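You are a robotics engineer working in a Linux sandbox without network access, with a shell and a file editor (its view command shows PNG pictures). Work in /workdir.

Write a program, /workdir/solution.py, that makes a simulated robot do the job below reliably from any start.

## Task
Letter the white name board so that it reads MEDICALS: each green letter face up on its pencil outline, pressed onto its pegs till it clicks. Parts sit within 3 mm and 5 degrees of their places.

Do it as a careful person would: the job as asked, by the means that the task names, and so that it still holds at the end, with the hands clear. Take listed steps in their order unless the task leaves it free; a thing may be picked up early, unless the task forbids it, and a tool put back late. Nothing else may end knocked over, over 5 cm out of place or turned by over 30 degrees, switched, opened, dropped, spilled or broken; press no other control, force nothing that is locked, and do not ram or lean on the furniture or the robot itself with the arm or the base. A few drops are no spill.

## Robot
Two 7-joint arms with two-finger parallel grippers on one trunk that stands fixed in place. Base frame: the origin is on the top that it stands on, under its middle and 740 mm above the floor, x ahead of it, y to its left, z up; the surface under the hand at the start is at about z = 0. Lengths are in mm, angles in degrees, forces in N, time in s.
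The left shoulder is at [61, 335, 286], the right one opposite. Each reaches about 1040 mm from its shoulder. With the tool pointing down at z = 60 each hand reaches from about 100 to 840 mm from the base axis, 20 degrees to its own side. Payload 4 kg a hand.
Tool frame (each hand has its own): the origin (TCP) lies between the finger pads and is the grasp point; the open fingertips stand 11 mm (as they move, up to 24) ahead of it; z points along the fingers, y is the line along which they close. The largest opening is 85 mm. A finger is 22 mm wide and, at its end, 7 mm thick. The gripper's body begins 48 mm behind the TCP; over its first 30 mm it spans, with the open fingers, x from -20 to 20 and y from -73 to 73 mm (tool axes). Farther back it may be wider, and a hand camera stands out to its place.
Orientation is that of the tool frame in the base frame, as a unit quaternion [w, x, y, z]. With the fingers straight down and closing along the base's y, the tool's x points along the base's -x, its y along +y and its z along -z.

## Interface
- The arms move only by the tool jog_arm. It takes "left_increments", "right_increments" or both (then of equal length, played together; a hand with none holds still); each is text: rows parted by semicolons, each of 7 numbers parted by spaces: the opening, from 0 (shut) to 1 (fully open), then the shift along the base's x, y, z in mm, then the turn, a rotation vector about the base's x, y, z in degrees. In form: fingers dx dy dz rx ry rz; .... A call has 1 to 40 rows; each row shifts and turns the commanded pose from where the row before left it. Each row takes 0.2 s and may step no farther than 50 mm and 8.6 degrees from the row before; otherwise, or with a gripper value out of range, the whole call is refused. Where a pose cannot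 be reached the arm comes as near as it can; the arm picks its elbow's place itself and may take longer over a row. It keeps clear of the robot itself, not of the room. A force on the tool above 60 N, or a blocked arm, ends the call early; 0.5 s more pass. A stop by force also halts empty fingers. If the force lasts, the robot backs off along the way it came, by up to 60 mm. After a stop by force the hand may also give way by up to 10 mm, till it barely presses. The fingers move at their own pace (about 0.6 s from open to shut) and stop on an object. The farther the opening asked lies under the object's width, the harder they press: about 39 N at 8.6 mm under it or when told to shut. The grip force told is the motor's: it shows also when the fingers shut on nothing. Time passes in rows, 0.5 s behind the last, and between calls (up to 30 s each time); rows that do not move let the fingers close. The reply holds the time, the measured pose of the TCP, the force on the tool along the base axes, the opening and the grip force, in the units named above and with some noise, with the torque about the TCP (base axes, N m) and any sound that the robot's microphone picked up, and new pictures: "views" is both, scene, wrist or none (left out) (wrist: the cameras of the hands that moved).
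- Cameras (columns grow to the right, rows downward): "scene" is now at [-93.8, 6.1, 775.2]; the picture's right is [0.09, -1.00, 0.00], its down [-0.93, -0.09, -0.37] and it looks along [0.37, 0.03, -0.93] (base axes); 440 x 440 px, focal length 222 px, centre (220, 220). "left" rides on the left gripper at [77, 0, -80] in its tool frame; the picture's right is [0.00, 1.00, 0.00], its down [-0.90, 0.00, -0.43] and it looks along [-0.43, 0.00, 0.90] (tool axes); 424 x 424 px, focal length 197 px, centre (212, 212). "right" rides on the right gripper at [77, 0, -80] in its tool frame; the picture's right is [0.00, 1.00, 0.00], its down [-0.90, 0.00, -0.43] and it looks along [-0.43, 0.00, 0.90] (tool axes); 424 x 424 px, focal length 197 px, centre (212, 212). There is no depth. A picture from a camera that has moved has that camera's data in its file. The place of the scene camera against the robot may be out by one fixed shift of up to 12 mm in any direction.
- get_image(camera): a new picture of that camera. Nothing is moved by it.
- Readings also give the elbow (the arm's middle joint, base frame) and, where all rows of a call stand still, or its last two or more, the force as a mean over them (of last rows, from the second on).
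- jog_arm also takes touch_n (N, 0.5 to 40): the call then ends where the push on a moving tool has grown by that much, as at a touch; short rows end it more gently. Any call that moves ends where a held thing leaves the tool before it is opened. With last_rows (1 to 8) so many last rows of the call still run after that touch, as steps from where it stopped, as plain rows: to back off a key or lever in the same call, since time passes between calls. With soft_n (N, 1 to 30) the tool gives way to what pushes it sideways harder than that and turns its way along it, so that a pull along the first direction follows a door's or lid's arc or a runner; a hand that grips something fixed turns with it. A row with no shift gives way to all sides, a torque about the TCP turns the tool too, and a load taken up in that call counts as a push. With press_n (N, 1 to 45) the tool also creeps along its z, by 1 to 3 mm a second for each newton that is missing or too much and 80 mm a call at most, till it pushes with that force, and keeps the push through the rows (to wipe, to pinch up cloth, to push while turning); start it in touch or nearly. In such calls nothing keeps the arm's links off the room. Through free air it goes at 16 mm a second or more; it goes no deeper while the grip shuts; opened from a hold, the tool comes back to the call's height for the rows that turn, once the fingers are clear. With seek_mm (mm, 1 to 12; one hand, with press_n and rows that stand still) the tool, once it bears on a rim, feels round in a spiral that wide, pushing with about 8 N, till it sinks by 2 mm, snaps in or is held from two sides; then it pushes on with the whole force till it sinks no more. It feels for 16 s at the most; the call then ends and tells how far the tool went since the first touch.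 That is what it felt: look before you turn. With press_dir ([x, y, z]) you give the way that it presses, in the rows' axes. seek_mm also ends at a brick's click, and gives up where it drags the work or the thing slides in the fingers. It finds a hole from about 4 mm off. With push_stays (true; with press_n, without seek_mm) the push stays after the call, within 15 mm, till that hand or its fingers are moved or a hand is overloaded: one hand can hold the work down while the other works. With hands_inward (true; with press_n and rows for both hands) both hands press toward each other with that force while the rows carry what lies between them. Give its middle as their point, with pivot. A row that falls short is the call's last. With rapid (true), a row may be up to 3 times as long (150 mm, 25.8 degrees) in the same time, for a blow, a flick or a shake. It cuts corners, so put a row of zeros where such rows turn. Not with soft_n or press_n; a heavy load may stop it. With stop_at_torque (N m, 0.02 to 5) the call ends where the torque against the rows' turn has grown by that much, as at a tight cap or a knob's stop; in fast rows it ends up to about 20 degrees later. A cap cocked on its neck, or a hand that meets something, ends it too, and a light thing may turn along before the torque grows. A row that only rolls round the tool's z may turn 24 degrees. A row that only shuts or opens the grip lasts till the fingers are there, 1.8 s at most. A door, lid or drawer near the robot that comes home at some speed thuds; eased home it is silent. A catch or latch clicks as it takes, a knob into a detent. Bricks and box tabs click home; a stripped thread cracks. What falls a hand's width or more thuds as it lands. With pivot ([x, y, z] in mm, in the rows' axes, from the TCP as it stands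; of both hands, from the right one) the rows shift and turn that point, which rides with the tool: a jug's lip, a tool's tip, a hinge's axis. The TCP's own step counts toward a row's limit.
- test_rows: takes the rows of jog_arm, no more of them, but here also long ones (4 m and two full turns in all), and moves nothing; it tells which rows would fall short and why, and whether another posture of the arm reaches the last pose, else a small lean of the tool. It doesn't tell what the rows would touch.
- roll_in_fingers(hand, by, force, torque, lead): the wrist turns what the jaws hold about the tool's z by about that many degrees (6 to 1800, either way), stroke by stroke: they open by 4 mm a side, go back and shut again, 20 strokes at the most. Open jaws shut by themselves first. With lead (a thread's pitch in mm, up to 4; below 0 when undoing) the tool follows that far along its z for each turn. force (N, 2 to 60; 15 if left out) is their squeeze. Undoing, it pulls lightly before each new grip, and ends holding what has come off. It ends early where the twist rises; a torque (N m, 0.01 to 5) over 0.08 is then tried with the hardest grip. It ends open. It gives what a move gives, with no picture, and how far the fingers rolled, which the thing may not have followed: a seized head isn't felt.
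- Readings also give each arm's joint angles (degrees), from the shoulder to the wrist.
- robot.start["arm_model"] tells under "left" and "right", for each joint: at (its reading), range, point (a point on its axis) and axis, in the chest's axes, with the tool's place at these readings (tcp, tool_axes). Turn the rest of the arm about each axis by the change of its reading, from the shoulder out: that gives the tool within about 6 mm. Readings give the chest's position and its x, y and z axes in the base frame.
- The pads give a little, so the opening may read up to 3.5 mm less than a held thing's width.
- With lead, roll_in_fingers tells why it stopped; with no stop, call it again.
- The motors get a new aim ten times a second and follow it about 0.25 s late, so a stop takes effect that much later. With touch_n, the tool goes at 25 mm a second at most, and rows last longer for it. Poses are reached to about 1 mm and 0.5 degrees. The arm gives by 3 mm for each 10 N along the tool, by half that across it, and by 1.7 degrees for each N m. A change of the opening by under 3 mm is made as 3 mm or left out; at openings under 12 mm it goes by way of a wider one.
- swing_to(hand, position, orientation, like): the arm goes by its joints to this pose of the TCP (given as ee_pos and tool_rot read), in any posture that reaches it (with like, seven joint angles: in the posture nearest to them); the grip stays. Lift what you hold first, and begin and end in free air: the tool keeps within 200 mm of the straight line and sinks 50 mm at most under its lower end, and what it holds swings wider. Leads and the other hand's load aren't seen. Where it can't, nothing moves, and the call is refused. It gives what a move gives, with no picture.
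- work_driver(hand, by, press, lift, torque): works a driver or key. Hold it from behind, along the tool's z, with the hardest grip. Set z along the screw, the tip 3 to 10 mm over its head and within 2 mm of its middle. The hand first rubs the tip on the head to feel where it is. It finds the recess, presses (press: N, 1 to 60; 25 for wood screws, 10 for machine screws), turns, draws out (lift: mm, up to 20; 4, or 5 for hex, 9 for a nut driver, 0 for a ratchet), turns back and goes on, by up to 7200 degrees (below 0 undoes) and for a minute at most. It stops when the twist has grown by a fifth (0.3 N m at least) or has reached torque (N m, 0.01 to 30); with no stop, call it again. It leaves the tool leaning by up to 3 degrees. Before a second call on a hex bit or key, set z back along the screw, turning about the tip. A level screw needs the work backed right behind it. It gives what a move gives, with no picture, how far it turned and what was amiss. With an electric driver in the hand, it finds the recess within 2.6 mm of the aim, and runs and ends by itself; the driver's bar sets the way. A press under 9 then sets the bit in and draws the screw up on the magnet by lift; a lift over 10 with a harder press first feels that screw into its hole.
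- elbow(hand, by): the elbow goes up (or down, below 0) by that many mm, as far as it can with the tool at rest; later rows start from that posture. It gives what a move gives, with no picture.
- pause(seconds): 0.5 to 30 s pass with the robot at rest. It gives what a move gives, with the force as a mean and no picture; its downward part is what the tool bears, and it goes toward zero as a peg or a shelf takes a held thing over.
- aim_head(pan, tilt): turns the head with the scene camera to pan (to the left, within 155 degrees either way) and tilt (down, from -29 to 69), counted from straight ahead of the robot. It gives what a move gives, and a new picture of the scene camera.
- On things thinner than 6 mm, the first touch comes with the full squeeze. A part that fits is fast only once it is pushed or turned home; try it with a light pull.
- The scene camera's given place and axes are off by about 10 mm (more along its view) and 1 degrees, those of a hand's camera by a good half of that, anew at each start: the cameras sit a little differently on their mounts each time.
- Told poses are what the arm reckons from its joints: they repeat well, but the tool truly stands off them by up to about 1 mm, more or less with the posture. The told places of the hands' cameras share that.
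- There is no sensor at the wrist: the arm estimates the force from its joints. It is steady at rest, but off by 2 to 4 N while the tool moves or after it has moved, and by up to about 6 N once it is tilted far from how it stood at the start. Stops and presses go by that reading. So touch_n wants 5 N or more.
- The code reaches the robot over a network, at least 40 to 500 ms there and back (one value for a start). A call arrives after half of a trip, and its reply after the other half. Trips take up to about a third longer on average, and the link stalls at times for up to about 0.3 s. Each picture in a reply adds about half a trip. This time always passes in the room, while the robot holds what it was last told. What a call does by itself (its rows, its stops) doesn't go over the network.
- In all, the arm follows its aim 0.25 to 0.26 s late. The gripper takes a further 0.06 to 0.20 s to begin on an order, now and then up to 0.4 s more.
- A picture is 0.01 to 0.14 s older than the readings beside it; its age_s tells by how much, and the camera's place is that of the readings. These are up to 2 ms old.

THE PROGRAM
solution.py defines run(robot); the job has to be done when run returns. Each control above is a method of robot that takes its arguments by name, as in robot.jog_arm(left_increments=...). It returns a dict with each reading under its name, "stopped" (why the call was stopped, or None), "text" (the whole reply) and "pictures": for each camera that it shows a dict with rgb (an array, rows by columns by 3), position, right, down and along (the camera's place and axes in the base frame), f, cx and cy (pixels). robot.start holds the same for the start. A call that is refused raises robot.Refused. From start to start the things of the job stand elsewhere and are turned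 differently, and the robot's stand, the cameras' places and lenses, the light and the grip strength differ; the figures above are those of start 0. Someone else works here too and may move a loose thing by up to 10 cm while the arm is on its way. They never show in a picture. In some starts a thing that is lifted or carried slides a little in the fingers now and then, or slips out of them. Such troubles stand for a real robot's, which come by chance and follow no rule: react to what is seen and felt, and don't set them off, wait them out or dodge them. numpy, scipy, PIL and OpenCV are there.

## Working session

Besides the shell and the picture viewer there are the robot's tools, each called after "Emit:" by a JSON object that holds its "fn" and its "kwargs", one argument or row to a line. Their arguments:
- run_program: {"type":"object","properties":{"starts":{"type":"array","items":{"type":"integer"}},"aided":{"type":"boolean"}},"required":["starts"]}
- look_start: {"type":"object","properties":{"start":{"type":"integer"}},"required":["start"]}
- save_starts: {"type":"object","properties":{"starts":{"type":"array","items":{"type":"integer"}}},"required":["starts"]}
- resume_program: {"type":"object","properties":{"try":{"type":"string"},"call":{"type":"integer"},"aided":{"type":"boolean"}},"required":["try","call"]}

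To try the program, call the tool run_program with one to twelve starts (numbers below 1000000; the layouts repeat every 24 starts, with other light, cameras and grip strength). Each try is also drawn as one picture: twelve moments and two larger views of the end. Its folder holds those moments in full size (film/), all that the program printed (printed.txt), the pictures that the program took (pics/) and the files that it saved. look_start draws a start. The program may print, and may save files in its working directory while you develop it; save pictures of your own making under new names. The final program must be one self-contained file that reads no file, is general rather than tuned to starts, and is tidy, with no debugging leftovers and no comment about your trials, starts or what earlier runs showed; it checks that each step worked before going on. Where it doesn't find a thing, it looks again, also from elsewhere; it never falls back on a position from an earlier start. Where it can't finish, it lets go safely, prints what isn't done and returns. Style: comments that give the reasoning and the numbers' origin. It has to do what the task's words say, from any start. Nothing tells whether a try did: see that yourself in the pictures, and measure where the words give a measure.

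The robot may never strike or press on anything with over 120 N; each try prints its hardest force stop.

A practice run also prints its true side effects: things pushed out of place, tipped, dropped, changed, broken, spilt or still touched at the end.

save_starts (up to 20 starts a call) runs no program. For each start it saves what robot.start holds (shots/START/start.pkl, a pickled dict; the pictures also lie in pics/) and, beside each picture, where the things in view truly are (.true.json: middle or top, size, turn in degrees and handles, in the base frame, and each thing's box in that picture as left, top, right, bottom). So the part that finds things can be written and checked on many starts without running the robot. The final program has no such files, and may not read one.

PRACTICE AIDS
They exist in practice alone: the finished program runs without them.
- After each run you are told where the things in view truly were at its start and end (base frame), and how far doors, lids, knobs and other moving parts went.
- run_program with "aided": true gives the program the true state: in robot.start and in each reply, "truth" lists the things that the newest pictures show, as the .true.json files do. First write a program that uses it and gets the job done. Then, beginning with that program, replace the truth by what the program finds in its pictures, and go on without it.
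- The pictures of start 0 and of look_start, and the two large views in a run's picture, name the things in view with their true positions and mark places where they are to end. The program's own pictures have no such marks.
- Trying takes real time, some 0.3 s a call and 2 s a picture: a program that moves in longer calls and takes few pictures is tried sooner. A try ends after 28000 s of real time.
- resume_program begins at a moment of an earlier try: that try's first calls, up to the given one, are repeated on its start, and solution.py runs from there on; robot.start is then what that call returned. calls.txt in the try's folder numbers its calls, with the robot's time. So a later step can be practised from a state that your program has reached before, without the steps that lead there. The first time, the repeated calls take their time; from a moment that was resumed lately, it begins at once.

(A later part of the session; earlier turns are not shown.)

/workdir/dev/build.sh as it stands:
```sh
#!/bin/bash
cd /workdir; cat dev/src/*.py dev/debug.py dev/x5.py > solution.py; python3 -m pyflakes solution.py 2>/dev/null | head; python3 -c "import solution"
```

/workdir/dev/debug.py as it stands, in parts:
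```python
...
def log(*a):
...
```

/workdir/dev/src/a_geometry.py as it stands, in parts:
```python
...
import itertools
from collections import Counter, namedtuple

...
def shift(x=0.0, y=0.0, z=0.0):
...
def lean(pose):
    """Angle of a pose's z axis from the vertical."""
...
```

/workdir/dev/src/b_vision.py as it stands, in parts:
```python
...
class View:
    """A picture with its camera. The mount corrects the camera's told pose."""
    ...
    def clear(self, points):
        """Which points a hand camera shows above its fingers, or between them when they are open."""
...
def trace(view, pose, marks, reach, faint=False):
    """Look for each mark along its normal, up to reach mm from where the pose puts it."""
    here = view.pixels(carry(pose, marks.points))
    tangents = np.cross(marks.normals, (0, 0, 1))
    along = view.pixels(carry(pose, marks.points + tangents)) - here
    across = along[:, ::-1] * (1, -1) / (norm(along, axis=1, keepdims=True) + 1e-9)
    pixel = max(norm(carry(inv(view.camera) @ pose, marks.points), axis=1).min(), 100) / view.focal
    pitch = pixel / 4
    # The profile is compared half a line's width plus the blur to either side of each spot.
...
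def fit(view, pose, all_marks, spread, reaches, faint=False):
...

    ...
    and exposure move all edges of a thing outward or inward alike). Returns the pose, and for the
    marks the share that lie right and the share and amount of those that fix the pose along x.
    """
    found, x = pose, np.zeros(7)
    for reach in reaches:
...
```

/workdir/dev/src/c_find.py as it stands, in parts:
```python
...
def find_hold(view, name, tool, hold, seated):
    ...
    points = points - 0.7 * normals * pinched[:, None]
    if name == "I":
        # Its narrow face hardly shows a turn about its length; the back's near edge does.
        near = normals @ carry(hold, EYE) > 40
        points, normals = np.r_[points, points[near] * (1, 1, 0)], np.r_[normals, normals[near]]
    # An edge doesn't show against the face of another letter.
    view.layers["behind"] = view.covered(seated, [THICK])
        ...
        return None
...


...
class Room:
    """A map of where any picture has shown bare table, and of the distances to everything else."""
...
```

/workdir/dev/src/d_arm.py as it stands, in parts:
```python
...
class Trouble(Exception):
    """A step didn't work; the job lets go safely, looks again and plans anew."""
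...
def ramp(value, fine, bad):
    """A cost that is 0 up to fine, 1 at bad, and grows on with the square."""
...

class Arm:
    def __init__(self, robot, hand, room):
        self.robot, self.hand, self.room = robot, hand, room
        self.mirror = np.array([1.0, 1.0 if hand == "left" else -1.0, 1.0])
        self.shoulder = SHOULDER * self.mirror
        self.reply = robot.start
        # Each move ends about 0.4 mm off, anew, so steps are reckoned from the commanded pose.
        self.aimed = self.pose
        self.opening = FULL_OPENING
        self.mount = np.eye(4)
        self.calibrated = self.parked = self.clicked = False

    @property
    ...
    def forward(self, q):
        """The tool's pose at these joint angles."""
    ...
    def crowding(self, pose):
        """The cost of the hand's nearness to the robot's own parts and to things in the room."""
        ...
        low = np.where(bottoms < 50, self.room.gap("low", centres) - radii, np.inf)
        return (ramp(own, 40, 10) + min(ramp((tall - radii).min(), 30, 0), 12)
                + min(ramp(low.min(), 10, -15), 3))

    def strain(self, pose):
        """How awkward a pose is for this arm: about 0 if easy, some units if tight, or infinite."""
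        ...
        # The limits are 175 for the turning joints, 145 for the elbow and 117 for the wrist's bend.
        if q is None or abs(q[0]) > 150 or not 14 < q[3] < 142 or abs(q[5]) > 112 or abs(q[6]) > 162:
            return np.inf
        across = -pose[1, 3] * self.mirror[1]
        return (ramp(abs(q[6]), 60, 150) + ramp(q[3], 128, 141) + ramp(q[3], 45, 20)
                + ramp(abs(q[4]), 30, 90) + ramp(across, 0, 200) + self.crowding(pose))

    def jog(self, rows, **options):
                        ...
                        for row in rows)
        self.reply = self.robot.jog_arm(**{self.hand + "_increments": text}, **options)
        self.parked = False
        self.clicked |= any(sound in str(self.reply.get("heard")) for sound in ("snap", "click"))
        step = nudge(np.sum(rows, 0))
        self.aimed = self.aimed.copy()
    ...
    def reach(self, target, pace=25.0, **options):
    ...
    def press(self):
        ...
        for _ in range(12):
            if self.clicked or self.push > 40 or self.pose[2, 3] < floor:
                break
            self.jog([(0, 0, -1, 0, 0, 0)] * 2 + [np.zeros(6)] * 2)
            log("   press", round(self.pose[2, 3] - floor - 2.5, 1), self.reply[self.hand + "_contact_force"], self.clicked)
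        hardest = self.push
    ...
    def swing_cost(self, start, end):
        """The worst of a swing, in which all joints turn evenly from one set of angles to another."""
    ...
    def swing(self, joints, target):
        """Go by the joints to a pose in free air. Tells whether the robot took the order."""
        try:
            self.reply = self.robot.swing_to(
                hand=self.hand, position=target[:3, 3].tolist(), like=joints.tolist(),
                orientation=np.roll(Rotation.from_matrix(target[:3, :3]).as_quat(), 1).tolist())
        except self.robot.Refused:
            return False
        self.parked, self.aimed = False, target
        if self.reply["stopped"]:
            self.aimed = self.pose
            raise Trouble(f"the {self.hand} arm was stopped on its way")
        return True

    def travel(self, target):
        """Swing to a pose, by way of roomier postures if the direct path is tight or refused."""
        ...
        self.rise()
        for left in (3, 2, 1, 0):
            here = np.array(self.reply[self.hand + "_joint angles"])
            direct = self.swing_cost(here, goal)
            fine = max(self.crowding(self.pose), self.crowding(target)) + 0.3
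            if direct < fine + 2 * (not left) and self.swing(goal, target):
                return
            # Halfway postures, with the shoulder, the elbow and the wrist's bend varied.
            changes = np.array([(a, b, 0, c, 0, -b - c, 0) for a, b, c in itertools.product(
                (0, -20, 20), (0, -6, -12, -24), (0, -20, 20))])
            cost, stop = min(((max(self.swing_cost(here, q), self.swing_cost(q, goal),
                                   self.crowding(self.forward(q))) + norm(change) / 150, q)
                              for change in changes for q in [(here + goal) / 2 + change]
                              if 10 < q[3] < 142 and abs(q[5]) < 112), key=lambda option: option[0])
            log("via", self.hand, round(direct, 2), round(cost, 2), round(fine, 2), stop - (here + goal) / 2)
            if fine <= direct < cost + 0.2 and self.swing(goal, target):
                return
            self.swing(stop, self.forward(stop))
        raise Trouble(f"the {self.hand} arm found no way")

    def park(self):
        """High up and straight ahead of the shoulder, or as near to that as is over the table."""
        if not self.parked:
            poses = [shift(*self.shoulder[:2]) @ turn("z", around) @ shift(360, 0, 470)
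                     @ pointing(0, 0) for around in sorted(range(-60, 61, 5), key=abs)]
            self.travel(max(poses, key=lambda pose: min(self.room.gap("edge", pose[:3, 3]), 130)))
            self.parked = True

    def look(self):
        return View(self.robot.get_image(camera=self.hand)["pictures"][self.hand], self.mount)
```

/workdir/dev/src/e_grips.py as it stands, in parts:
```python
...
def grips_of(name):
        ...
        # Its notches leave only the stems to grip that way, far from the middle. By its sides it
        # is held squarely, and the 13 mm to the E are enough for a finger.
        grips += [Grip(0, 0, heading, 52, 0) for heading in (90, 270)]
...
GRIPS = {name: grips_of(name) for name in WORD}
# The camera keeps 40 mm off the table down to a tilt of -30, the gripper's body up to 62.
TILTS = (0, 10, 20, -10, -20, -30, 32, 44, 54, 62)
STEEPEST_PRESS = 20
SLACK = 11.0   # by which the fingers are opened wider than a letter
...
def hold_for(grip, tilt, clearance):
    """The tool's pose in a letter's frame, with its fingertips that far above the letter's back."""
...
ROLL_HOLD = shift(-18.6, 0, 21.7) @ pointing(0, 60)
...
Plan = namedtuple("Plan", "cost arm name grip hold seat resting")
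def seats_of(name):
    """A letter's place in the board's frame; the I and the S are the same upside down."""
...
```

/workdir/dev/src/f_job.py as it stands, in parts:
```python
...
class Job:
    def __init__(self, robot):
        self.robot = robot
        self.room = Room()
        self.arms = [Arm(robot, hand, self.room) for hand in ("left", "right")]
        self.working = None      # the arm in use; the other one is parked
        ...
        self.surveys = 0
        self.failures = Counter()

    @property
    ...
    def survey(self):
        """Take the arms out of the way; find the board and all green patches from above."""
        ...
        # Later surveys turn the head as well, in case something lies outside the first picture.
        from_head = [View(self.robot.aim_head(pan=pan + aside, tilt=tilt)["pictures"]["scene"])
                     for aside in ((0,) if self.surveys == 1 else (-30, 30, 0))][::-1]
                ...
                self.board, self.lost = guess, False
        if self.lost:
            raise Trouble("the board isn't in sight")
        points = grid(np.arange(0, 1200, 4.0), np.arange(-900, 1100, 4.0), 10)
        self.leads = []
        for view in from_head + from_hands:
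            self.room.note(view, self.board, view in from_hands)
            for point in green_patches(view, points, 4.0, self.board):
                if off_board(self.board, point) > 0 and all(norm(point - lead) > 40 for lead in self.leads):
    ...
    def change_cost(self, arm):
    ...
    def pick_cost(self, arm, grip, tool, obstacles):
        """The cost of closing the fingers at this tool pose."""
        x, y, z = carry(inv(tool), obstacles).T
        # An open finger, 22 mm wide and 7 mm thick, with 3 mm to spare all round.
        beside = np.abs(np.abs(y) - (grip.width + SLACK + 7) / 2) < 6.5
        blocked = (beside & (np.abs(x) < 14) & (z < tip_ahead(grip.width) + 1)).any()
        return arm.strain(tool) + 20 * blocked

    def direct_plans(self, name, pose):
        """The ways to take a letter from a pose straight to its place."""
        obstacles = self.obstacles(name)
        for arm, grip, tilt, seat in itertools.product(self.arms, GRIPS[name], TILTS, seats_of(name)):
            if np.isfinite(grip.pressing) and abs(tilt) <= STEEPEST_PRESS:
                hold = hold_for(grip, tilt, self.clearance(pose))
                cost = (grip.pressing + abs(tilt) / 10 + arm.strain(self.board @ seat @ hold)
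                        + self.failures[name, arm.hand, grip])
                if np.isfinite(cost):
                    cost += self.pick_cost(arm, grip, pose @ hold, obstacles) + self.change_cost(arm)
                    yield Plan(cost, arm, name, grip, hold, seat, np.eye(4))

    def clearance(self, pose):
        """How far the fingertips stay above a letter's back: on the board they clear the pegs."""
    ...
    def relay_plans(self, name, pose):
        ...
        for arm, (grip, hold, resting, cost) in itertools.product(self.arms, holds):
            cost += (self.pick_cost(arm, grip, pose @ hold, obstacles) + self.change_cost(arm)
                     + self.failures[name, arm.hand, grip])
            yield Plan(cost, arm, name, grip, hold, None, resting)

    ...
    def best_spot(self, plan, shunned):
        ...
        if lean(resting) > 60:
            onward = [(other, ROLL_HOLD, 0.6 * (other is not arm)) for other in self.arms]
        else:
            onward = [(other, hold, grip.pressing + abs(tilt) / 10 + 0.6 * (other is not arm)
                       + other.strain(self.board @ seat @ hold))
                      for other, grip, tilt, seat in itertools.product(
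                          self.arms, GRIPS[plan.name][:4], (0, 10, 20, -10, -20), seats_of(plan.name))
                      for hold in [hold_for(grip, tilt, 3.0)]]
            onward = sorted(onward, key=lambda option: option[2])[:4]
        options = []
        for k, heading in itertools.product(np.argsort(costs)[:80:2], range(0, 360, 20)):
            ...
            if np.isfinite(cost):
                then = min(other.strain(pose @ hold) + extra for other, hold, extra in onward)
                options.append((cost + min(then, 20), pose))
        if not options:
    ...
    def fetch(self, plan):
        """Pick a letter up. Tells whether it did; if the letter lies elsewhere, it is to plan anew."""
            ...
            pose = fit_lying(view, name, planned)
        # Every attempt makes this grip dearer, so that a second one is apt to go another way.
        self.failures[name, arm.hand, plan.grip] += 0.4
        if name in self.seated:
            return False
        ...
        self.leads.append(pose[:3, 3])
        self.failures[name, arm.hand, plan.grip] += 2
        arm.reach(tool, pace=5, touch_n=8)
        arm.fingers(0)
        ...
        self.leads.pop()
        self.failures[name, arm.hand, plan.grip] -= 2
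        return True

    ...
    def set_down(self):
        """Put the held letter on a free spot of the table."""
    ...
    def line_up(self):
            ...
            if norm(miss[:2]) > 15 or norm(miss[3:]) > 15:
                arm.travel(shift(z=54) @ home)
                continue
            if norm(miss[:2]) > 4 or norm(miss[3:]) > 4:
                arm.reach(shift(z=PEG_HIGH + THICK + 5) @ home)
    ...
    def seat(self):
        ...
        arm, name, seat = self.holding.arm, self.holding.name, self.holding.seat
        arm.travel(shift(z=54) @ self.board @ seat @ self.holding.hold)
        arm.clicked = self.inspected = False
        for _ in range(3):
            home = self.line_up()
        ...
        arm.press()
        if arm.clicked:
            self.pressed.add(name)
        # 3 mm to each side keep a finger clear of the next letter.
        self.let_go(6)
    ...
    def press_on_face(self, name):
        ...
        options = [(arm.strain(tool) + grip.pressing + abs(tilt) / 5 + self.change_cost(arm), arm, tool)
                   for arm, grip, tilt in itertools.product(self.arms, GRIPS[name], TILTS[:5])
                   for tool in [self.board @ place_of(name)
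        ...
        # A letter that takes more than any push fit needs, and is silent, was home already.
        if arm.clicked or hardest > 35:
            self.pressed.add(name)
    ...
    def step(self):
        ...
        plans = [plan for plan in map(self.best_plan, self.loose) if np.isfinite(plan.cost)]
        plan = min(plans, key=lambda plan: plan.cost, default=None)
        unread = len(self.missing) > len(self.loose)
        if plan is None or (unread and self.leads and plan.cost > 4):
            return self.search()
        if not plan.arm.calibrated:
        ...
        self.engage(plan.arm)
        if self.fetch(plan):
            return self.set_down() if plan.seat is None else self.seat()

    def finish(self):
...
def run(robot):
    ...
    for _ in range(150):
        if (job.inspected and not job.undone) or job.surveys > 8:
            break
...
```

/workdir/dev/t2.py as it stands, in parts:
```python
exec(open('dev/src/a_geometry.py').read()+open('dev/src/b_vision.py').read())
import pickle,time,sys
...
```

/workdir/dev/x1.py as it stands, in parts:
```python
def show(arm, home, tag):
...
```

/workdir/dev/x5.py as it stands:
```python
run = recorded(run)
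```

```bash
cd /workdir && python3 - <<'EOF'
def edit(p,pairs):
    s=open(p).read()
    for old,new in pairs:
        assert s.count(old)==1,(p,s.count(old),old)
        s=s.replace(old,new)
    open(p,'w').write(s)
s=open('dev/src/c_find.py').read()
a=s.index('''    if name == "I":
        # Its narrow face'''); b=s.index("    # An edge doesn't show against")
open('dev/src/c_find.py','w').write(s[:a]+s[b:])
edit('dev/src/b_vision.py',[
('''    """Look for each mark along its normal, up to reach mm from where the pose puts it."""''',
 '''    """Look for each mark along its normal, up to reach mm from where the pose puts it.

    With faint, a step in brightness stands in for a green edge that doesn't show.
    """'''),
('''    marks the share that lie right and the share and amount of those that fix the pose along x.
''','''    marks the share that lie right and the share and amount of those that fix the pose along x.
    Faint edges are easily mistaken, so they count only in the rounds of the shortest reach.
''')])
edit('dev/src/d_arm.py',[
('''class Arm:
    def __init__(self, robot, hand, room):
        self.robot, self.hand, self.room = robot, hand, room
''','''class Link:
    """The calls to the robot, with a note of the sounds that their replies report."""

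    def __init__(self, robot):
        self.robot = robot
        self.clicked = self.popped = False

    def call(self, control, **arguments):
        reply = getattr(self.robot, control)(**arguments)
        heard = str(reply.get("heard"))
        self.clicked |= "snap" in heard or "click" in heard
        self.popped |= "pop" in heard
        return reply


class Arm:
    def __init__(self, link, hand, room):
        self.link, self.hand, self.room = link, hand, room
'''),
('self.reply = robot.start','self.reply = link.robot.start'),
('''        self.calibrated = self.parked = self.clicked = False
''','''        self.calibrated = self.parked = False
        self.shunned = []   # poses at which something went wrong, each with a cost
'''),
('''        return (ramp(own, 40, 10) + min(ramp((tall - radii).min(), 30, 0), 12)
''','''        # The map is good to about 15 mm, so the last 10 mm to a wall cost more than any detour.
        return (ramp(own, 40, 10) + min(ramp((tall - radii).min(), 30, 20), 30)
'''),
('not 14 < q[3] < 142 or','not 14 < q[3] < 143 or'),
('''        return (ramp(abs(q[6]), 60, 150) + ramp(q[3], 128, 141) + ramp(q[3], 45, 20)
                + ramp(abs(q[4]), 30, 90) + ramp(across, 0, 200) + self.crowding(pose))
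''','''        # A trace of 2.95 is a turn of 13 degrees between two poses.
        again = sum(cost for other, cost in self.shunned if norm((other - pose)[:2, 3]) < 30
                    and (other * pose)[:3, :3].sum() > 2.95)
        return (ramp(abs(q[6]), 60, 150) + ramp(q[3], 128, 141) + ramp(q[3], 45, 20)
                + ramp(abs(q[4]), 30, 90) + ramp(across, 0, 200) + self.crowding(pose) + again)

    def shun(self, pose, cost):
        """Make poses like this one dearer, so that the next attempt is apt to go another way."""
        self.shunned.append((pose, cost))
'''),
('''        self.reply = self.robot.jog_arm(**{self.hand + "_increments": text}, **options)
        self.parked = False
        self.clicked |= any(sound in str(self.reply.get("heard")) for sound in ("snap", "click"))
''','''        self.reply = self.link.call("jog_arm", **{self.hand + "_increments": text}, **options)
        self.parked = False
'''),
('''            self.aimed = self.pose
            raise Trouble(f"the {self.hand} hand didn't get where it was sent")
''','''            self.fall_short(target, 3)

    def fall_short(self, target, cost):
        self.aimed = self.pose
        # A move also ends where a held letter slips out, which isn't the place's fault.
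        if self.opening == 0 and self.width < 25:
            raise Trouble(f"the {self.hand} hand lost its letter")
        self.shun(target, cost)
        raise Trouble(f"the {self.hand} hand didn't get where it was sent")
'''),
('if self.clicked or self.push','if self.link.clicked or self.push'),
('self.reply[self.hand + "_contact_force"], self.clicked)','self.reply[self.hand + "_contact_force"], self.link.clicked)'),
('''            self.reply = self.robot.swing_to(
                hand=self.hand, position''','''            self.reply = self.link.call(
                "swing_to", hand=self.hand, position'''),
('except self.robot.Refused:','except self.link.robot.Refused:'),
('''        self.parked, self.aimed = False, target
        if self.reply["stopped"]:
            self.aimed = self.pose
            raise Trouble(f"the {self.hand} arm was stopped on its way")
        return True
''','''        self.parked, self.aimed = False, target
        return True
'''),
('''        for left in (3, 2, 1, 0):
            here = np.array(self.reply[self.hand + "_joint angles"])
            direct = self.swing_cost(here, goal)
            fine = max(self.crowding(self.pose), self.crowding(target)) + 0.3
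            if direct < fine + 2 * (not left) and self.swing(goal, target):
                return
            # Halfway postures, with the shoulder, the elbow and the wrist's bend varied.
            changes = np.array([(a, b, 0, c, 0, -b - c, 0) for a, b, c in itertools.product(
                (0, -20, 20), (0, -6, -12, -24), (0, -20, 20))])
            cost, stop = min(((max(self.swing_cost(here, q), self.swing_cost(q, goal),
                                   self.crowding(self.forward(q))) + norm(change) / 150, q)
                              for change in changes for q in [(here + goal) / 2 + change]
                              if 10 < q[3] < 142 and abs(q[5]) < 112), key=lambda option: option[0])
            log("via", self.hand, round(direct, 2), round(cost, 2), round(fine, 2), stop - (here + goal) / 2)
            if fine <= direct < cost + 0.2 and self.swing(goal, target):
                return
            self.swing(stop, self.forward(stop))
        raise Trouble(f"the {self.hand} arm found no way")
''','''        for left in (3, 2, 1, 0):
            here = np.array(self.reply[self.hand + "_joint angles"])
            direct = self.swing_cost(here, goal)
            fine = max(self.crowding(self.pose), self.crowding(target)) + 0.3 + 2 * (not left)
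            detour, stop = (0, None) if direct < fine else self.halfway(here, goal)
            if stop is not None: log("via", self.hand, round(direct, 2), round(detour, 2), round(fine, 2), stop - (here + goal) / 2)
            if direct < max(fine, detour + 0.2) and self.swing(goal, target):
                if self.reply["stopped"]:
                    break
                return
            if stop is None:
                stop = self.halfway(here, goal)[1]
            if not left or not self.swing(stop, self.forward(stop)) or self.reply["stopped"]:
                break
        self.fall_short(target, 8)

    def halfway(self, start, end):
        """The roomiest posture about halfway between two others, and the cost of going by it."""
        options = []
        for around, back, bend in itertools.product((0, -20, 20), (0, -6, -12, -24), (0, -20, 20)):
            # The wrist's bend makes up for shoulder and elbow, so that the hand keeps its lean.
            change = np.array((around, back, 0, bend, 0, -back - bend, 0))
            q = (start + end) / 2 + change
            if 10 < q[3] < 143 and abs(q[5]) < 112:
                cost = max(self.swing_cost(start, q), self.swing_cost(q, end),
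                           self.crowding(self.forward(q)))
                options.append((cost + norm(change) / 150, q))
        return min(options, key=lambda option: option[0])
'''),
('''        return View(self.robot.get_image(camera=self.hand)["pictures"][self.hand], self.mount)''',
 '''        return View(self.link.call("get_image", camera=self.hand)["pictures"][self.hand], self.mount)'''),
])
edit('dev/src/e_grips.py',[
('''        # is held squarely, and the 13 mm to the E are enough for a finger.''',
 '''        # is held squarely, but a finger then needs the room that the E will take.'''),
('''# The camera keeps 40 mm off the table down to a tilt of -30, the gripper's body up to 62.
TILTS = (0, 10, 20, -10, -20, -30, 32, 44, 54, 62)''','''# The camera keeps 30 mm off the table down to a tilt of -38, the gripper's body up to 62.
TILTS = (0, 10, 20, -10, -20, -30, -38, 32, 44, 54, 62)'''),
])
edit('dev/src/f_job.py',[
('''        self.robot = robot
        self.room = Room()
        self.arms = [Arm(robot, hand''','''        self.robot, self.link = robot, Link(robot)
        self.room = Room()
        self.arms = [Arm(self.link, hand'''),
('''        self.failures = Counter()
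''',''),
('''[View(self.robot.aim_head(pan=pan + aside, tilt=tilt)["pictures"]["scene"])''','''[View(self.link.call("aim_head", pan=pan + aside, tilt=tilt)["pictures"]["scene"])'''),
('''        # An open finger, 22 mm wide and 7 mm thick, with 3 mm to spare all round.
        beside = np.abs(np.abs(y) - (grip.width + SLACK + 7) / 2) < 6.5
''','''        # An open finger, 22 mm wide and up to 12 mm thick, with 3 mm to spare all round.
        beside = np.abs(np.abs(y) - (grip.width + SLACK + 12) / 2) < 9
'''),
('''    def direct_plans(self, name, pose):
        """The ways to take a letter from a pose straight to its place."""
        obstacles = self.obstacles(name)
        for arm, grip, tilt, seat in itertools.product(self.arms, GRIPS[name], TILTS, seats_of(name)):
            if np.isfinite(grip.pressing) and abs(tilt) <= STEEPEST_PRESS:
                hold = hold_for(grip, tilt, self.clearance(pose))
                cost = (grip.pressing + abs(tilt) / 10 + arm.strain(self.board @ seat @ hold)
                        + self.failures[name, arm.hand, grip])
                if np.isfinite(cost):
                    cost += self.pick_cost(arm, grip, pose @ hold, obstacles) + self.change_cost(arm)
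                    yield Plan(cost, arm, name, grip, hold, seat, np.eye(4))
''','''    def seating_plans(self, name, clearance):
        """The ways to hold a letter on its place, with their costs there."""
        grips = [grip for grip in GRIPS[name] if np.isfinite(grip.pressing)
                 and (grip.heading % 180 == 0 or "E" not in self.seated)]
        for arm, grip, tilt, seat in itertools.product(self.arms, grips, PRESS_TILTS, seats_of(name)):
            hold = hold_for(grip, tilt, clearance)
            cost = grip.pressing + abs(tilt) / 10 + arm.strain(self.board @ seat @ hold)
            if np.isfinite(cost):
                yield Plan(cost + self.change_cost(arm), arm, name, grip, hold, seat, np.eye(4))

    def direct_plans(self, name, pose):
        """The ways to take a letter from a pose straight to its place."""
        obstacles = self.obstacles(name)
        for plan in self.seating_plans(name, self.clearance(pose)):
            picking = self.pick_cost(plan.arm, plan.grip, pose @ plan.hold, obstacles)
            yield plan._replace(cost=plan.cost + picking)
'''),
('''            cost += (self.pick_cost(arm, grip, pose @ hold, obstacles) + self.change_cost(arm)
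                     + self.failures[name, arm.hand, grip])
''','''            cost += self.pick_cost(arm, grip, pose @ hold, obstacles) + self.change_cost(arm)
'''),
('''            onward = [(other, ROLL_HOLD, 0.6 * (other is not arm)) for other in self.arms]
        else:
            onward = [(other, hold, grip.pressing + abs(tilt) / 10 + 0.6 * (other is not arm)
                       + other.strain(self.board @ seat @ hold))
                      for other, grip, tilt, seat in itertools.product(
                          self.arms, GRIPS[plan.name][:4], (0, 10, 20, -10, -20), seats_of(plan.name))
                      for hold in [hold_for(grip, tilt, 3.0)]]
            onward = sorted(onward, key=lambda option: option[2])[:4]
''','''            onward = [(self.change_cost(other), other, ROLL_HOLD) for other in self.arms]
        else:
            onward = [(then.cost, then.arm, then.hold) for then in self.seating_plans(plan.name, 3.0)]
            onward = sorted(onward, key=lambda option: option[0])[:4]
'''),
('''                then = min(other.strain(pose @ hold) + extra for other, hold, extra in onward)
                options.append((cost + min(then, 20), pose))''','''                then = [extra + other.strain(pose @ hold) for extra, other, hold in onward]
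                options.append((cost + min(then + [20]), pose))'''),
('''        # Every attempt makes this grip dearer, so that a second one is apt to go another way.
        self.failures[name, arm.hand, plan.grip] += 0.4
''','''        arm.shun(planned @ plan.hold, 0.7)
'''),
('''        self.failures[name, arm.hand, plan.grip] += 2
''',''),
('''        self.failures[name, arm.hand, plan.grip] -= 2
''',''),
('''        arm.travel(shift(z=54) @ self.board @ seat @ self.holding.hold)
        arm.clicked = self.inspected = False
''','''        arm.travel(shift(z=54) @ self.board @ seat @ self.holding.hold)
        self.link.clicked = self.inspected = False
'''),
('''        if arm.clicked:
            self.pressed.add(name)
        # 3 mm''','''        if self.link.clicked:
            self.pressed.add(name)
        # 3 mm'''),
('''        arm.clicked = self.inspected = False
        arm.reach(shift(z=8)''','''        self.link.clicked = self.inspected = False
        arm.reach(shift(z=8)'''),
('if arm.clicked or hardest','if self.link.clicked or hardest'),
('GRIPS[name], TILTS[:5])','GRIPS[name], PRESS_TILTS)'),
('''                arm.travel(shift(z=54) @ home)
                continue
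''','''                arm.travel(shift(z=54) @ home)
'''),
('''        if self.lost:
            return self.survey()
        for name in sorted''','''        if self.lost:
            return self.survey()
        if self.link.popped:
            # Some letter has come unclicked; that is 1 mm, which no picture shows.
            self.link.popped = False
            self.pressed.clear()
        for name in sorted'''),
('''        plan = min(plans, key=lambda plan: plan.cost, default=None)
        unread = len(self.missing) > len(self.loose)
        if plan is None or (unread and self.leads and plan.cost > 4):
''','''        # The E waits for the M, which is best gripped where the E will be.
        cost, plan = min([(plan.cost + 10 * (plan.name == "E" and "M" in self.missing), plan)
                          for plan in plans], key=lambda option: option[0], default=(0, None))
        unread = len(self.missing) > len(self.loose)
        if plan is None or (unread and self.leads and cost > 4):
'''),
('''        if self.fetch(plan):
            return self.set_down() if plan.seat is None else self.seat()
''','''        if not self.fetch(plan):
            return None
        if plan.seat is None:
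            return self.set_down()
        plan.arm.shun(self.board @ plan.seat @ plan.hold, 0.7)
        return self.seat()
'''),
('if (job.inspected and not job.undone) or','if (job.inspected and not job.undone and not job.link.popped) or'),
])
edit('dev/src/e_grips.py',[('''TILTS = (0, 10, 20, -10, -20, -30, -38, 32, 44, 54, 62)
STEEPEST_PRESS = 20
''','''PRESS_TILTS = (0, 10, 20, -10, -20)
TILTS = PRESS_TILTS + (-30, -38, 32, 44, 54, 62)
''')])
edit('dev/src/a_geometry.py',[('from collections import Counter, namedtuple','from collections import namedtuple')])
EOF
dev/build.sh; grep -n "failures\|arm.clicked" dev/src/*.py
```

```text
(no output)
```

```bash
cd /workdir && grep -ho "'stopped': .[^}]*" runs/01*/log.txt | cut -c1-150 | sed 's/[0-9.]\+/N/g' | sort | uniq -c
```

```text
      3 'stopped': 'stopped (left hand): the held thing left the tool; the commanded pose is now the measured one'
    144 'stopped': 'stopped (right hand): the arm was blocked (forearm on something outside); the commanded pose is now the measured one', 'hardest press of b
      1 'stopped': 'stopped (right hand): the held thing left the tool; the commanded pose is now the measured one'
      1 'stopped': 'stopped in row N (left hand): the held thing left the tool; the commanded pose is now the measured one'
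```

```bash
cd /workdir && python3 - <<'EOF'
p='dev/src/d_arm.py'; s=open(p).read()
s=s.replace('''if self.opening == 0 and self.width < 25:''','''if "left the tool" in str(self.reply["stopped"]):''')
open(p,'w').write(s)
EOF
dev/build.sh
```

```text
(no output)
```

Emit:
{"fn": "run_program", "kwargs": {
  "starts": [51,52,50,29,30,31,34,36,37,38,39,42],
  "aided": true
}}

```text
start 51: the program ran to its end; ended at 713 s after 339 calls; force stops 1, the hardest at 60 N; side effects: none; picture: runs/013_start51/film.png
truly, at the start (base frame, mm): name board middle [274.0, -15.0, 13.0], turned -84.0 degrees; letter m middle [415.0, 202.0, 8.0], turned -174.0 degrees; letter e middle [465.0, -206.0, 8.0], turned -166.0 degrees; letter d middle [510.0, -101.0, 8.0], turned 77.0 degrees; letter i middle [574.0, -185.0, 7.0], turned 26.0 degrees; letter c middle [436.0, -327.0, 8.0], turned 115.0 degrees; letter a middle [462.0, 25.0, 8.0], turned -127.0 degrees; letter l middle [261.0, 310.0, 8.0], turned -6.0 degrees; letter s middle [439.0, 281.0, 8.0], turned 22.0 degrees; spring clamp middle [670.0, 181.0, 12.0], turned -110.0 degrees; insulating tape middle [660.0, -190.0, 10.0], turned 90.0 degrees; steel parts dish middle [640.0, -20.0, 21.0], turned 90.0 degrees; cross screwdriver middle [348.0, -405.0, 15.0], turned -180.0 degrees; duct tape middle [640.0, 380.0, 24.0], turned 90.0 degrees; name slat middle [468.0, -540.0, 6.0], turned -90.0 degrees; hours slat middle [406.0, -550.0, 6.0], turned -90.0 degrees
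truly, at the end (base frame, mm): name board middle [274.0, -15.0, 13.0], turned -84.0 degrees; letter m middle [237.0, 151.0, 26.0], turned -84.0 degrees; letter e middle [243.0, 93.0, 26.0], turned -84.0 degrees; letter d middle [249.0, 40.0, 26.0], turned -85.0 degrees; letter i middle [253.0, -1.0, 26.0], turned -84.0 degrees; letter c middle [257.0, -41.0, 26.0], turned -84.0 degrees; letter a middle [262.0, -94.0, 26.0], turned -84.0 degrees; letter l middle [268.0, -146.0, 26.0], turned -84.0 degrees; letter s middle [273.0, -192.0, 26.0], turned -84.0 degrees
Trouble: the right hand didn't get where it was sent
Trouble: the E doesn't come to rest over its pegs
The board reads MEDICALS.

start 52: the program ran to its end; ended at 533 s after 269 calls; force stops 0; side effects: none; picture: runs/013_start52/film.png
truly, at the start (base frame, mm): name board middle [223.0, 19.0, 13.0], turned -93.0 degrees; letter m middle [497.0, -153.0, 8.0], turned 3.0 degrees; letter e middle [363.0, -183.0, 8.0], turned 113.0 degrees; letter d middle [429.0, 217.0, 8.0], turned 1.0 degrees; letter i middle [463.0, -245.0, 7.0], turned -103.0 degrees; letter c middle [386.0, -297.0, 8.0], turned 98.0 degrees; letter a middle [400.0, 45.0, 8.0], turned -29.0 degrees; letter l middle [161.0, 346.0, 8.0], turned 12.0 degrees; letter s middle [405.0, 315.0, 8.0], turned -95.0 degrees; spring clamp middle [620.0, 231.0, 12.0], turned -110.0 degrees; insulating tape middle [610.0, -140.0, 10.0], turned 90.0 degrees; duct tape middle [590.0, 430.0, 24.0], turned 90.0 degrees; cross screwdriver middle [298.0, -355.0, 15.0], turned -180.0 degrees; steel parts dish middle [590.0, 30.0, 21.0], turned 90.0 degrees; name slat middle [418.0, -490.0, 6.0], turned -90.0 degrees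; hours slat middle [356.0, -500.0, 6.0], turned -90.0 degrees
truly, at the end (base frame, mm): name board middle [224.0, 19.0, 13.0], turned -93.0 degrees; letter m middle [212.0, 189.0, 26.0], turned -93.0 degrees; letter e middle [209.0, 131.0, 26.0], turned -93.0 degrees; letter d middle [206.0, 78.0, 26.0], turned -93.0 degrees; letter i middle [204.0, 37.0, 26.0], turned -93.0 degrees; letter c middle [202.0, -3.0, 26.0], turned -93.0 degrees; letter a middle [200.0, -57.0, 26.0], turned -93.0 degrees; letter l middle [197.0, -109.0, 26.0], turned -93.0 degrees; letter s middle [195.0, -155.0, 26.0], turned 87.0 degrees
Trouble: the hand camera doesn't find the board
The board reads MEDICALS.

start 50: the program ran to its end; ended at 541 s after 249 calls; force stops 0; side effects: none; picture: runs/013_start50/film.png
truly, at the start (base frame, mm): name board middle [251.0, -33.0, 13.0], turned 85.0 degrees; letter m middle [531.0, -101.0, 8.0], turned -169.0 degrees; letter e middle [400.0, -119.0, 8.0], turned -93.0 degrees; letter d middle [412.0, 359.0, 8.0], turned -6.0 degrees; letter i middle [453.0, -238.0, 7.0], turned 131.0 degrees; letter c middle [442.0, -23.0, 8.0], turned -54.0 degrees; letter a middle [412.0, 77.0, 8.0], turned -148.0 degrees; letter l middle [280.0, 282.0, 8.0], turned -149.0 degrees; letter s middle [487.0, 268.0, 8.0], turned -137.0 degrees; cross screwdriver middle [348.0, -305.0, 15.0], turned -180.0 degrees; steel parts dish middle [640.0, 80.0, 21.0], turned 90.0 degrees; spring clamp middle [670.0, 281.0, 12.0], turned -110.0 degrees; insulating tape middle [660.0, -90.0, 10.0], turned 90.0 degrees; name slat middle [468.0, -440.0, 6.0], turned -90.0 degrees; hours slat middle [406.0, -450.0, 6.0], turned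 -90.0 degrees
truly, at the end (base frame, mm): name board middle [251.0, -33.0, 13.0], turned 85.0 degrees; letter m middle [256.0, -203.0, 26.0], turned 85.0 degrees; letter e middle [261.0, -146.0, 26.0], turned 85.0 degrees; letter d middle [266.0, -93.0, 26.0], turned 85.0 degrees; letter i middle [269.0, -52.0, 26.0], turned -95.0 degrees; letter c middle [273.0, -12.0, 26.0], turned 85.0 degrees; letter a middle [278.0, 42.0, 26.0], turned 85.0 degrees; letter l middle [282.0, 93.0, 26.0], turned 85.0 degrees; letter s middle [286.0, 139.0, 26.0], turned 85.0 degrees
The board reads MEDICALS.

start 29: the program ran to its end; ended at 451 s after 229 calls; force stops 0; side effects: none; picture: runs/013_start29/film.png
truly, at the start (base frame, mm): name board middle [213.0, 52.0, 13.0], turned -93.0 degrees; letter m middle [348.0, -143.0, 8.0], turned -176.0 degrees; letter e middle [553.0, -83.0, 8.0], turned 20.0 degrees; letter d middle [353.0, 378.0, 8.0], turned 0.0 degrees; letter i middle [409.0, 11.0, 7.0], turned -9.0 degrees; letter c middle [485.0, -231.0, 8.0], turned -5.0 degrees; letter a middle [369.0, 111.0, 8.0], turned -154.0 degrees; letter l middle [511.0, 272.0, 8.0], turned 82.0 degrees; letter s middle [372.0, 510.0, 8.0], turned -179.0 degrees; duct tape middle [640.0, 480.0, 24.0], turned 90.0 degrees; spring clamp middle [670.0, 281.0, 12.0], turned -110.0 degrees; cross screwdriver middle [348.0, -305.0, 15.0], turned -180.0 degrees; steel parts dish middle [640.0, 80.0, 21.0], turned 90.0 degrees; insulating tape middle [660.0, -90.0, 10.0], turned 90.0 degrees
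truly, at the end (base frame, mm): name board middle [211.0, 52.0, 13.0], turned -92.0 degrees; letter m middle [198.0, 222.0, 26.0], turned -92.0 degrees; letter e middle [195.0, 164.0, 26.0], turned -92.0 degrees; letter d middle [193.0, 111.0, 26.0], turned -93.0 degrees; letter i middle [191.0, 70.0, 26.0], turned -92.0 degrees; letter c middle [190.0, 30.0, 26.0], turned -92.0 degrees; letter a middle [187.0, -24.0, 26.0], turned -93.0 degrees; letter l middle [185.0, -76.0, 26.0], turned -93.0 degrees; letter s middle [183.0, -122.0, 26.0], turned 88.0 degrees
The board reads MEDICALS.

start 30: the program ran to its end; ended at 601 s after 242 calls; force stops 0; side effects: none; picture: runs/013_start30/film.png
truly, at the start (base frame, mm): name board middle [280.0, 78.0, 13.0], turned -85.0 degrees; letter m middle [429.0, 55.0, 8.0], turned -121.0 degrees; letter e middle [520.0, 47.0, 8.0], turned -171.0 degrees; letter d middle [521.0, 202.0, 8.0], turned 108.0 degrees; letter i middle [563.0, -245.0, 7.0], turned -168.0 degrees; letter c middle [549.0, -81.0, 8.0], turned 118.0 degrees; letter a middle [418.0, -171.0, 8.0], turned -16.0 degrees; letter l middle [479.0, 387.0, 8.0], turned -157.0 degrees; letter s middle [447.0, 156.0, 8.0], turned -180.0 degrees; cross screwdriver middle [348.0, -305.0, 15.0], turned -180.0 degrees; steel parts dish middle [640.0, 80.0, 21.0], turned 90.0 degrees; name slat middle [468.0, -440.0, 6.0], turned -90.0 degrees; hours slat middle [406.0, -450.0, 6.0], turned -90.0 degrees; insulating tape middle [660.0, -90.0, 10.0], turned 90.0 degrees; spring clamp middle [670.0, 281.0, 12.0], turned -110.0 degrees
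truly, at the end (base frame, mm): name board middle [282.0, 78.0, 13.0], turned -85.0 degrees; letter m middle [247.0, 244.0, 26.0], turned -85.0 degrees; letter e middle [252.0, 187.0, 26.0], turned -85.0 degrees; letter d middle [257.0, 134.0, 26.0], turned -85.0 degrees; letter i middle [260.0, 92.0, 26.0], turned 95.0 degrees; letter c middle [264.0, 53.0, 26.0], turned -85.0 degrees; letter a middle [269.0, -1.0, 26.0], turned -85.0 degrees; letter l middle [273.0, -52.0, 26.0], turned -85.0 degrees; letter s middle [277.0, -98.0, 26.0], turned -85.0 degrees
Trouble: the left hand lost its letter
The board reads MEDICALS.

start 31: the program ran to its end; ended at 180 s after 77 calls; force stops 0; side effects: none; picture: runs/013_start31/film.png
truly, at the start (base frame, mm): name board middle [216.0, -39.0, 13.0], turned -91.0 degrees; letter m middle [403.0, 122.0, 8.0], turned 8.0 degrees; letter e middle [377.0, -175.0, 8.0], turned -155.0 degrees; letter d middle [463.0, -71.0, 8.0], turned -27.0 degrees; letter i middle [322.0, -334.0, 7.0], turned -74.0 degrees; letter c middle [439.0, -257.0, 8.0], turned 172.0 degrees; letter a middle [378.0, -85.0, 8.0], turned -118.0 degrees; letter l middle [346.0, 270.0, 8.0], turned 46.0 degrees; letter s middle [352.0, 3.0, 8.0], turned -26.0 degrees; spring clamp middle [620.0, 131.0, 12.0], turned -110.0 degrees; steel parts dish middle [590.0, -70.0, 21.0], turned 90.0 degrees; cross screwdriver middle [298.0, -455.0, 15.0], turned -180.0 degrees; insulating tape middle [610.0, -240.0, 10.0], turned 90.0 degrees; name slat middle [418.0, -590.0, 6.0], turned -90.0 degrees; hours slat middle [356.0, -600.0, 6.0], turned -90.0 degrees; duct tape middle [590.0, 330.0, 24.0], turned 90.0 degrees
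truly, at the end (base frame, mm): name board middle [216.0, -39.0, 13.0], turned -91.0 degrees; letter m middle [403.0, 122.0, 8.0], turned 8.0 degrees; letter e middle [377.0, -175.0, 8.0], turned -155.0 degrees; letter d middle [463.0, -71.0, 8.0], turned -27.0 degrees; letter i middle [322.0, -334.0, 7.0], turned -74.0 degrees; letter c middle [439.0, -257.0, 8.0], turned 172.0 degrees; letter a middle [378.0, -85.0, 8.0], turned -118.0 degrees; letter l middle [346.0, 270.0, 8.0], turned 46.0 degrees; letter s middle [352.0, 3.0, 8.0], turned -26.0 degrees
Trouble: the hand camera doesn't find the board
Trouble: the hand camera doesn't find the board
Trouble: the hand camera doesn't find the board
Trouble: the hand camera doesn't find the board
Trouble: the hand camera doesn't find the board
Trouble: the hand camera doesn't find the board
Trouble: the hand camera doesn't find the board
Trouble: the hand camera doesn't find the board
Not done: M E D I C A L S

start 34: the program ran to its end; ended at 616 s after 304 calls; force stops 0; side effects: none; picture: runs/013_start34/film.png
truly, at the start (base frame, mm): name board middle [555.0, 581.0, 13.0], turned -153.0 degrees; letter m middle [597.0, 265.0, 8.0], turned -66.0 degrees; letter e middle [521.0, 184.0, 8.0], turned -127.0 degrees; letter d middle [977.0, 608.0, 8.0], turned 52.0 degrees; letter i middle [722.0, 159.0, 7.0], turned 126.0 degrees; letter c middle [689.0, 415.0, 8.0], turned -145.0 degrees; letter a middle [758.0, 469.0, 8.0], turned 8.0 degrees; letter l middle [874.0, 559.0, 8.0], turned 111.0 degrees; letter s middle [781.0, 328.0, 8.0], turned -52.0 degrees; hours slat middle [322.0, 31.0, 6.0], turned -135.0 degrees; name slat middle [373.0, -6.0, 6.0], turned -135.0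 degrees; cross screwdriver middle [384.0, 175.0, 15.0], turned 135.0 degrees; leaflet middle [425.0, -185.0, 133.0], turned -135.0 degrees; door sign board middle [214.0, 83.0, 12.0], turned -135.0 degrees; shutter middle [202.0, -89.0, 11.0], turned -135.0 degrees; end bar middle [243.0, -137.0, 8.0], turned -45.0 degrees
truly, at the end (base frame, mm): name board middle [559.0, 583.0, 13.0], turned -153.0 degrees; letter m middle [701.0, 676.0, 26.0], turned -153.0 degrees; letter e middle [650.0, 650.0, 26.0], turned -153.0 degrees; letter d middle [602.0, 627.0, 26.0], turned -153.0 degrees; letter i middle [565.0, 608.0, 26.0], turned -153.0 degrees; letter c middle [529.0, 590.0, 26.0], turned -153.0 degrees; letter a middle [481.0, 566.0, 26.0], turned -153.0 degrees; letter l middle [435.0, 543.0, 26.0], turned -153.0 degrees; letter s middle [394.0, 522.0, 26.0], turned 26.0 degrees; leaflet middle [425.0, -185.0, 133.0], turned -135.0 degrees
Trouble: the left hand lost its letter
The board reads MEDICALS.

start 36: the program ran to its end; ended at 414 s after 216 calls; force stops 0; side effects: none; picture: runs/013_start36/film.png
truly, at the start (base frame, mm): name board middle [230.0, -31.0, 13.0], turned 94.0 degrees; letter m middle [395.0, -130.0, 8.0], turned -13.0 degrees; letter e middle [470.0, -211.0, 8.0], turned -85.0 degrees; letter d middle [212.0, 308.0, 8.0], turned 101.0 degrees; letter i middle [494.0, -43.0, 7.0], turned -126.0 degrees; letter c middle [564.0, -314.0, 8.0], turned 166.0 degrees; letter a middle [518.0, 253.0, 8.0], turned -124.0 degrees; letter l middle [305.0, 317.0, 8.0], turned -169.0 degrees; letter s middle [424.0, 180.0, 8.0], turned -20.0 degrees; spring clamp middle [670.0, 181.0, 12.0], turned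 -110.0 degrees; steel parts dish middle [640.0, -20.0, 21.0], turned 90.0 degrees; duct tape middle [640.0, 380.0, 24.0], turned 90.0 degrees; insulating tape middle [660.0, -190.0, 10.0], turned 90.0 degrees; cross screwdriver middle [348.0, -405.0, 15.0], turned -180.0 degrees
truly, at the end (base frame, mm): name board middle [230.0, -31.0, 13.0], turned 94.0 degrees; letter m middle [261.0, -199.0, 26.0], turned 93.0 degrees; letter e middle [257.0, -141.0, 26.0], turned 93.0 degrees; letter d middle [254.0, -88.0, 26.0], turned 93.0 degrees; letter i middle [251.0, -47.0, 26.0], turned 94.0 degrees; letter c middle [249.0, -7.0, 26.0], turned 94.0 degrees; letter a middle [245.0, 47.0, 26.0], turned 93.0 degrees; letter l middle [242.0, 98.0, 26.0], turned 93.0 degrees; letter s middle [239.0, 144.0, 26.0], turned -86.0 degrees
The board reads MEDICALS.

start 37: the program ran to its end; ended at 77 s after 45 calls; force stops 0; side effects: none; picture: runs/013_start37/film.png
truly, at the start (base frame, mm): name board middle [166.0, 24.0, 13.0], turned 98.0 degrees; letter m middle [283.0, 404.0, 8.0], turned 158.0 degrees; letter e middle [269.0, -289.0, 8.0], turned 128.0 degrees; letter d middle [472.0, 183.0, 8.0], turned 50.0 degrees; letter i middle [400.0, -164.0, 7.0], turned -87.0 degrees; letter c middle [421.0, -245.0, 8.0], turned 90.0 degrees; letter a middle [350.0, 125.0, 8.0], turned -162.0 degrees; letter l middle [390.0, 229.0, 8.0], turned 163.0 degrees; letter s middle [171.0, 316.0, 8.0], turned 22.0 degrees; insulating tape middle [610.0, -140.0, 10.0], turned 90.0 degrees; cross screwdriver middle [298.0, -355.0, 15.0], turned -180.0 degrees; name slat middle [418.0, -490.0, 6.0], turned -90.0 degrees; spring clamp middle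 [620.0, 231.0, 12.0], turned -110.0 degrees; steel parts dish middle [590.0, 30.0, 21.0], turned 90.0 degrees; hours slat middle [356.0, -500.0, 6.0], turned -90.0 degrees; leaflet middle [582.0, -580.0, 133.0], turned -90.0 degrees
truly, at the end (base frame, mm): name board middle [166.0, 24.0, 13.0], turned 98.0 degrees; letter m middle [283.0, 404.0, 8.0], turned 158.0 degrees; letter e middle [269.0, -289.0, 8.0], turned 128.0 degrees; letter d middle [472.0, 183.0, 8.0], turned 50.0 degrees; letter i middle [400.0, -164.0, 7.0], turned -87.0 degrees; letter c middle [421.0, -245.0, 8.0], turned 90.0 degrees; letter a middle [350.0, 125.0, 8.0], turned -162.0 degrees; letter l middle [390.0, 229.0, 8.0], turned 163.0 degrees; letter s middle [171.0, 316.0, 8.0], turned 22.0 degrees
Trouble: the board isn't in sight
Trouble: the board isn't in sight
Trouble: the board isn't in sight
Trouble: the board isn't in sight
Trouble: the board isn't in sight
Trouble: the board isn't in sight
Trouble: the board isn't in sight
Trouble: the board isn't in sight
Trouble: the board isn't in sight
Not done: M E D I C A L S

start 38: the program ran to its end; ended at 418 s after 222 calls; force stops 0; side effects: none; picture: runs/013_start38/film.png
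truly, at the start (base frame, mm): name board middle [269.0, -48.0, 13.0], turned -87.0 degrees; letter m middle [421.0, 28.0, 8.0], turned -128.0 degrees; letter e middle [506.0, -153.0, 8.0], turned -89.0 degrees; letter d middle [536.0, 204.0, 8.0], turned -130.0 degrees; letter i middle [435.0, -166.0, 7.0], turned 15.0 degrees; letter c middle [469.0, -287.0, 8.0], turned 113.0 degrees; letter a middle [507.0, -74.0, 8.0], turned 166.0 degrees; letter l middle [399.0, 230.0, 8.0], turned -65.0 degrees; letter s middle [432.0, 115.0, 8.0], turned -2.0 degrees; cross screwdriver middle [348.0, -405.0, 15.0], turned -180.0 degrees; spring clamp middle [670.0, 181.0, 12.0], turned -110.0 degrees; steel parts dish middle [640.0, -20.0, 21.0], turned 90.0 degrees; insulating tape middle [660.0, -190.0, 10.0], turned 90.0 degrees; name slat middle [468.0, -540.0, 6.0], turned -90.0 degrees; duct tape middle [640.0, 380.0, 24.0], turned 90.0 degrees; hours slat middle [406.0, -550.0, 6.0], turned -90.0 degrees
truly, at the end (base frame, mm): name board middle [269.0, -47.0, 13.0], turned -87.0 degrees; letter m middle [242.0, 121.0, 26.0], turned -87.0 degrees; letter e middle [245.0, 63.0, 26.0], turned -87.0 degrees; letter d middle [247.0, 10.0, 26.0], turned -87.0 degrees; letter i middle [249.0, -31.0, 26.0], turned -87.0 degrees; letter c middle [251.0, -72.0, 26.0], turned -88.0 degrees; letter a middle [253.0, -125.0, 26.0], turned -88.0 degrees; letter l middle [255.0, -177.0, 26.0], turned -88.0 degrees; letter s middle [257.0, -223.0, 26.0], turned -87.0 degrees
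Trouble: the fingers didn't close on the E
The board reads MEDICALS.

start 39: the program ran to its end; ended at 570 s after 259 calls; force stops 0; side effects: none; picture: runs/013_start39/film.png
truly, at the start (base frame, mm): name board middle [294.0, -94.0, 13.0], turned -89.0 degrees; letter m middle [396.0, 203.0, 8.0], turned 45.0 degrees; letter e middle [519.0, -106.0, 8.0], turned -97.0 degrees; letter d middle [327.0, 351.0, 8.0], turned 127.0 degrees; letter i middle [430.0, -208.0, 7.0], turned 159.0 degrees; letter c middle [437.0, -303.0, 8.0], turned 66.0 degrees; letter a middle [569.0, -313.0, 8.0], turned 143.0 degrees; letter l middle [442.0, 52.0, 8.0], turned 176.0 degrees; letter s middle [441.0, 324.0, 8.0], turned 156.0 degrees; cross screwdriver middle [348.0, -405.0, 15.0], turned -180.0 degrees; steel parts dish middle [640.0, -20.0, 21.0], turned 90.0 degrees; insulating tape middle [660.0, -190.0, 10.0], turned 90.0 degrees; spring clamp middle [670.0, 181.0, 12.0], turned -110.0 degrees; name slat middle [468.0, -540.0, 6.0], turned -90.0 degrees; hours slat middle [406.0, -550.0, 6.0], turned -90.0 degrees; leaflet middle [632.0, -630.0, 133.0], turned -90.0 degrees
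truly, at the end (base frame, mm): name board middle [294.0, -95.0, 13.0], turned -89.0 degrees; letter m middle [272.0, 74.0, 26.0], turned -89.0 degrees; letter e middle [273.0, 16.0, 26.0], turned -89.0 degrees; letter d middle [273.0, -37.0, 26.0], turned -89.0 degrees; letter i middle [274.0, -78.0, 26.0], turned 91.0 degrees; letter c middle [275.0, -118.0, 26.0], turned -89.0 degrees; letter a middle [276.0, -172.0, 26.0], turned -89.0 degrees; letter l middle [277.0, -224.0, 26.0], turned -89.0 degrees; letter s middle [277.0, -270.0, 26.0], turned 91.0 degrees
Trouble: the fingers didn't close on the I
The board reads MEDICALS.

start 42: the program ran to its end; ended at 527 s after 265 calls; force stops 0; side effects: none; picture: runs/013_start42/film.png
truly, at the start (base frame, mm): name board middle [241.0, 51.0, 13.0], turned -91.0 degrees; letter m middle [490.0, 201.0, 8.0], turned 32.0 degrees; letter e middle [518.0, -191.0, 8.0], turned 109.0 degrees; letter d middle [420.0, 312.0, 8.0], turned -179.0 degrees; letter i middle [461.0, -113.0, 7.0], turned -4.0 degrees; letter c middle [234.0, -243.0, 8.0], turned 36.0 degrees; letter a middle [356.0, -130.0, 8.0], turned -176.0 degrees; letter l middle [229.0, 424.0, 8.0], turned -95.0 degrees; letter s middle [427.0, 92.0, 8.0], turned -59.0 degrees; steel parts dish middle [590.0, 30.0, 21.0], turned 90.0 degrees; spring clamp middle [620.0, 231.0, 12.0], turned -110.0 degrees; cross screwdriver middle [298.0, -355.0, 15.0], turned -180.0 degrees; insulating tape middle [610.0, -140.0, 10.0], turned 90.0 degrees; name slat middle [418.0, -490.0, 6.0], turned -90.0 degrees; hours slat middle [356.0, -500.0, 6.0], turned -90.0 degrees; leaflet middle [582.0, -580.0, 133.0], turned -90.0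 degrees
truly, at the end (base frame, mm): name board middle [241.0, 52.0, 13.0], turned -91.0 degrees; letter m middle [223.0, 221.0, 26.0], turned -91.0 degrees; letter e middle [222.0, 163.0, 26.0], turned -91.0 degrees; letter d middle [222.0, 110.0, 26.0], turned -91.0 degrees; letter i middle [221.0, 69.0, 26.0], turned -91.0 degrees; letter c middle [221.0, 29.0, 26.0], turned -91.0 degrees; letter a middle [220.0, -25.0, 26.0], turned -91.0 degrees; letter l middle [220.0, -77.0, 26.0], turned -91.0 degrees; letter s middle [219.0, -123.0, 26.0], turned -91.0 degrees
Trouble: the fingers didn't close on the I
Trouble: the I can't be made out in the fingers
The board reads MEDICALS.
```

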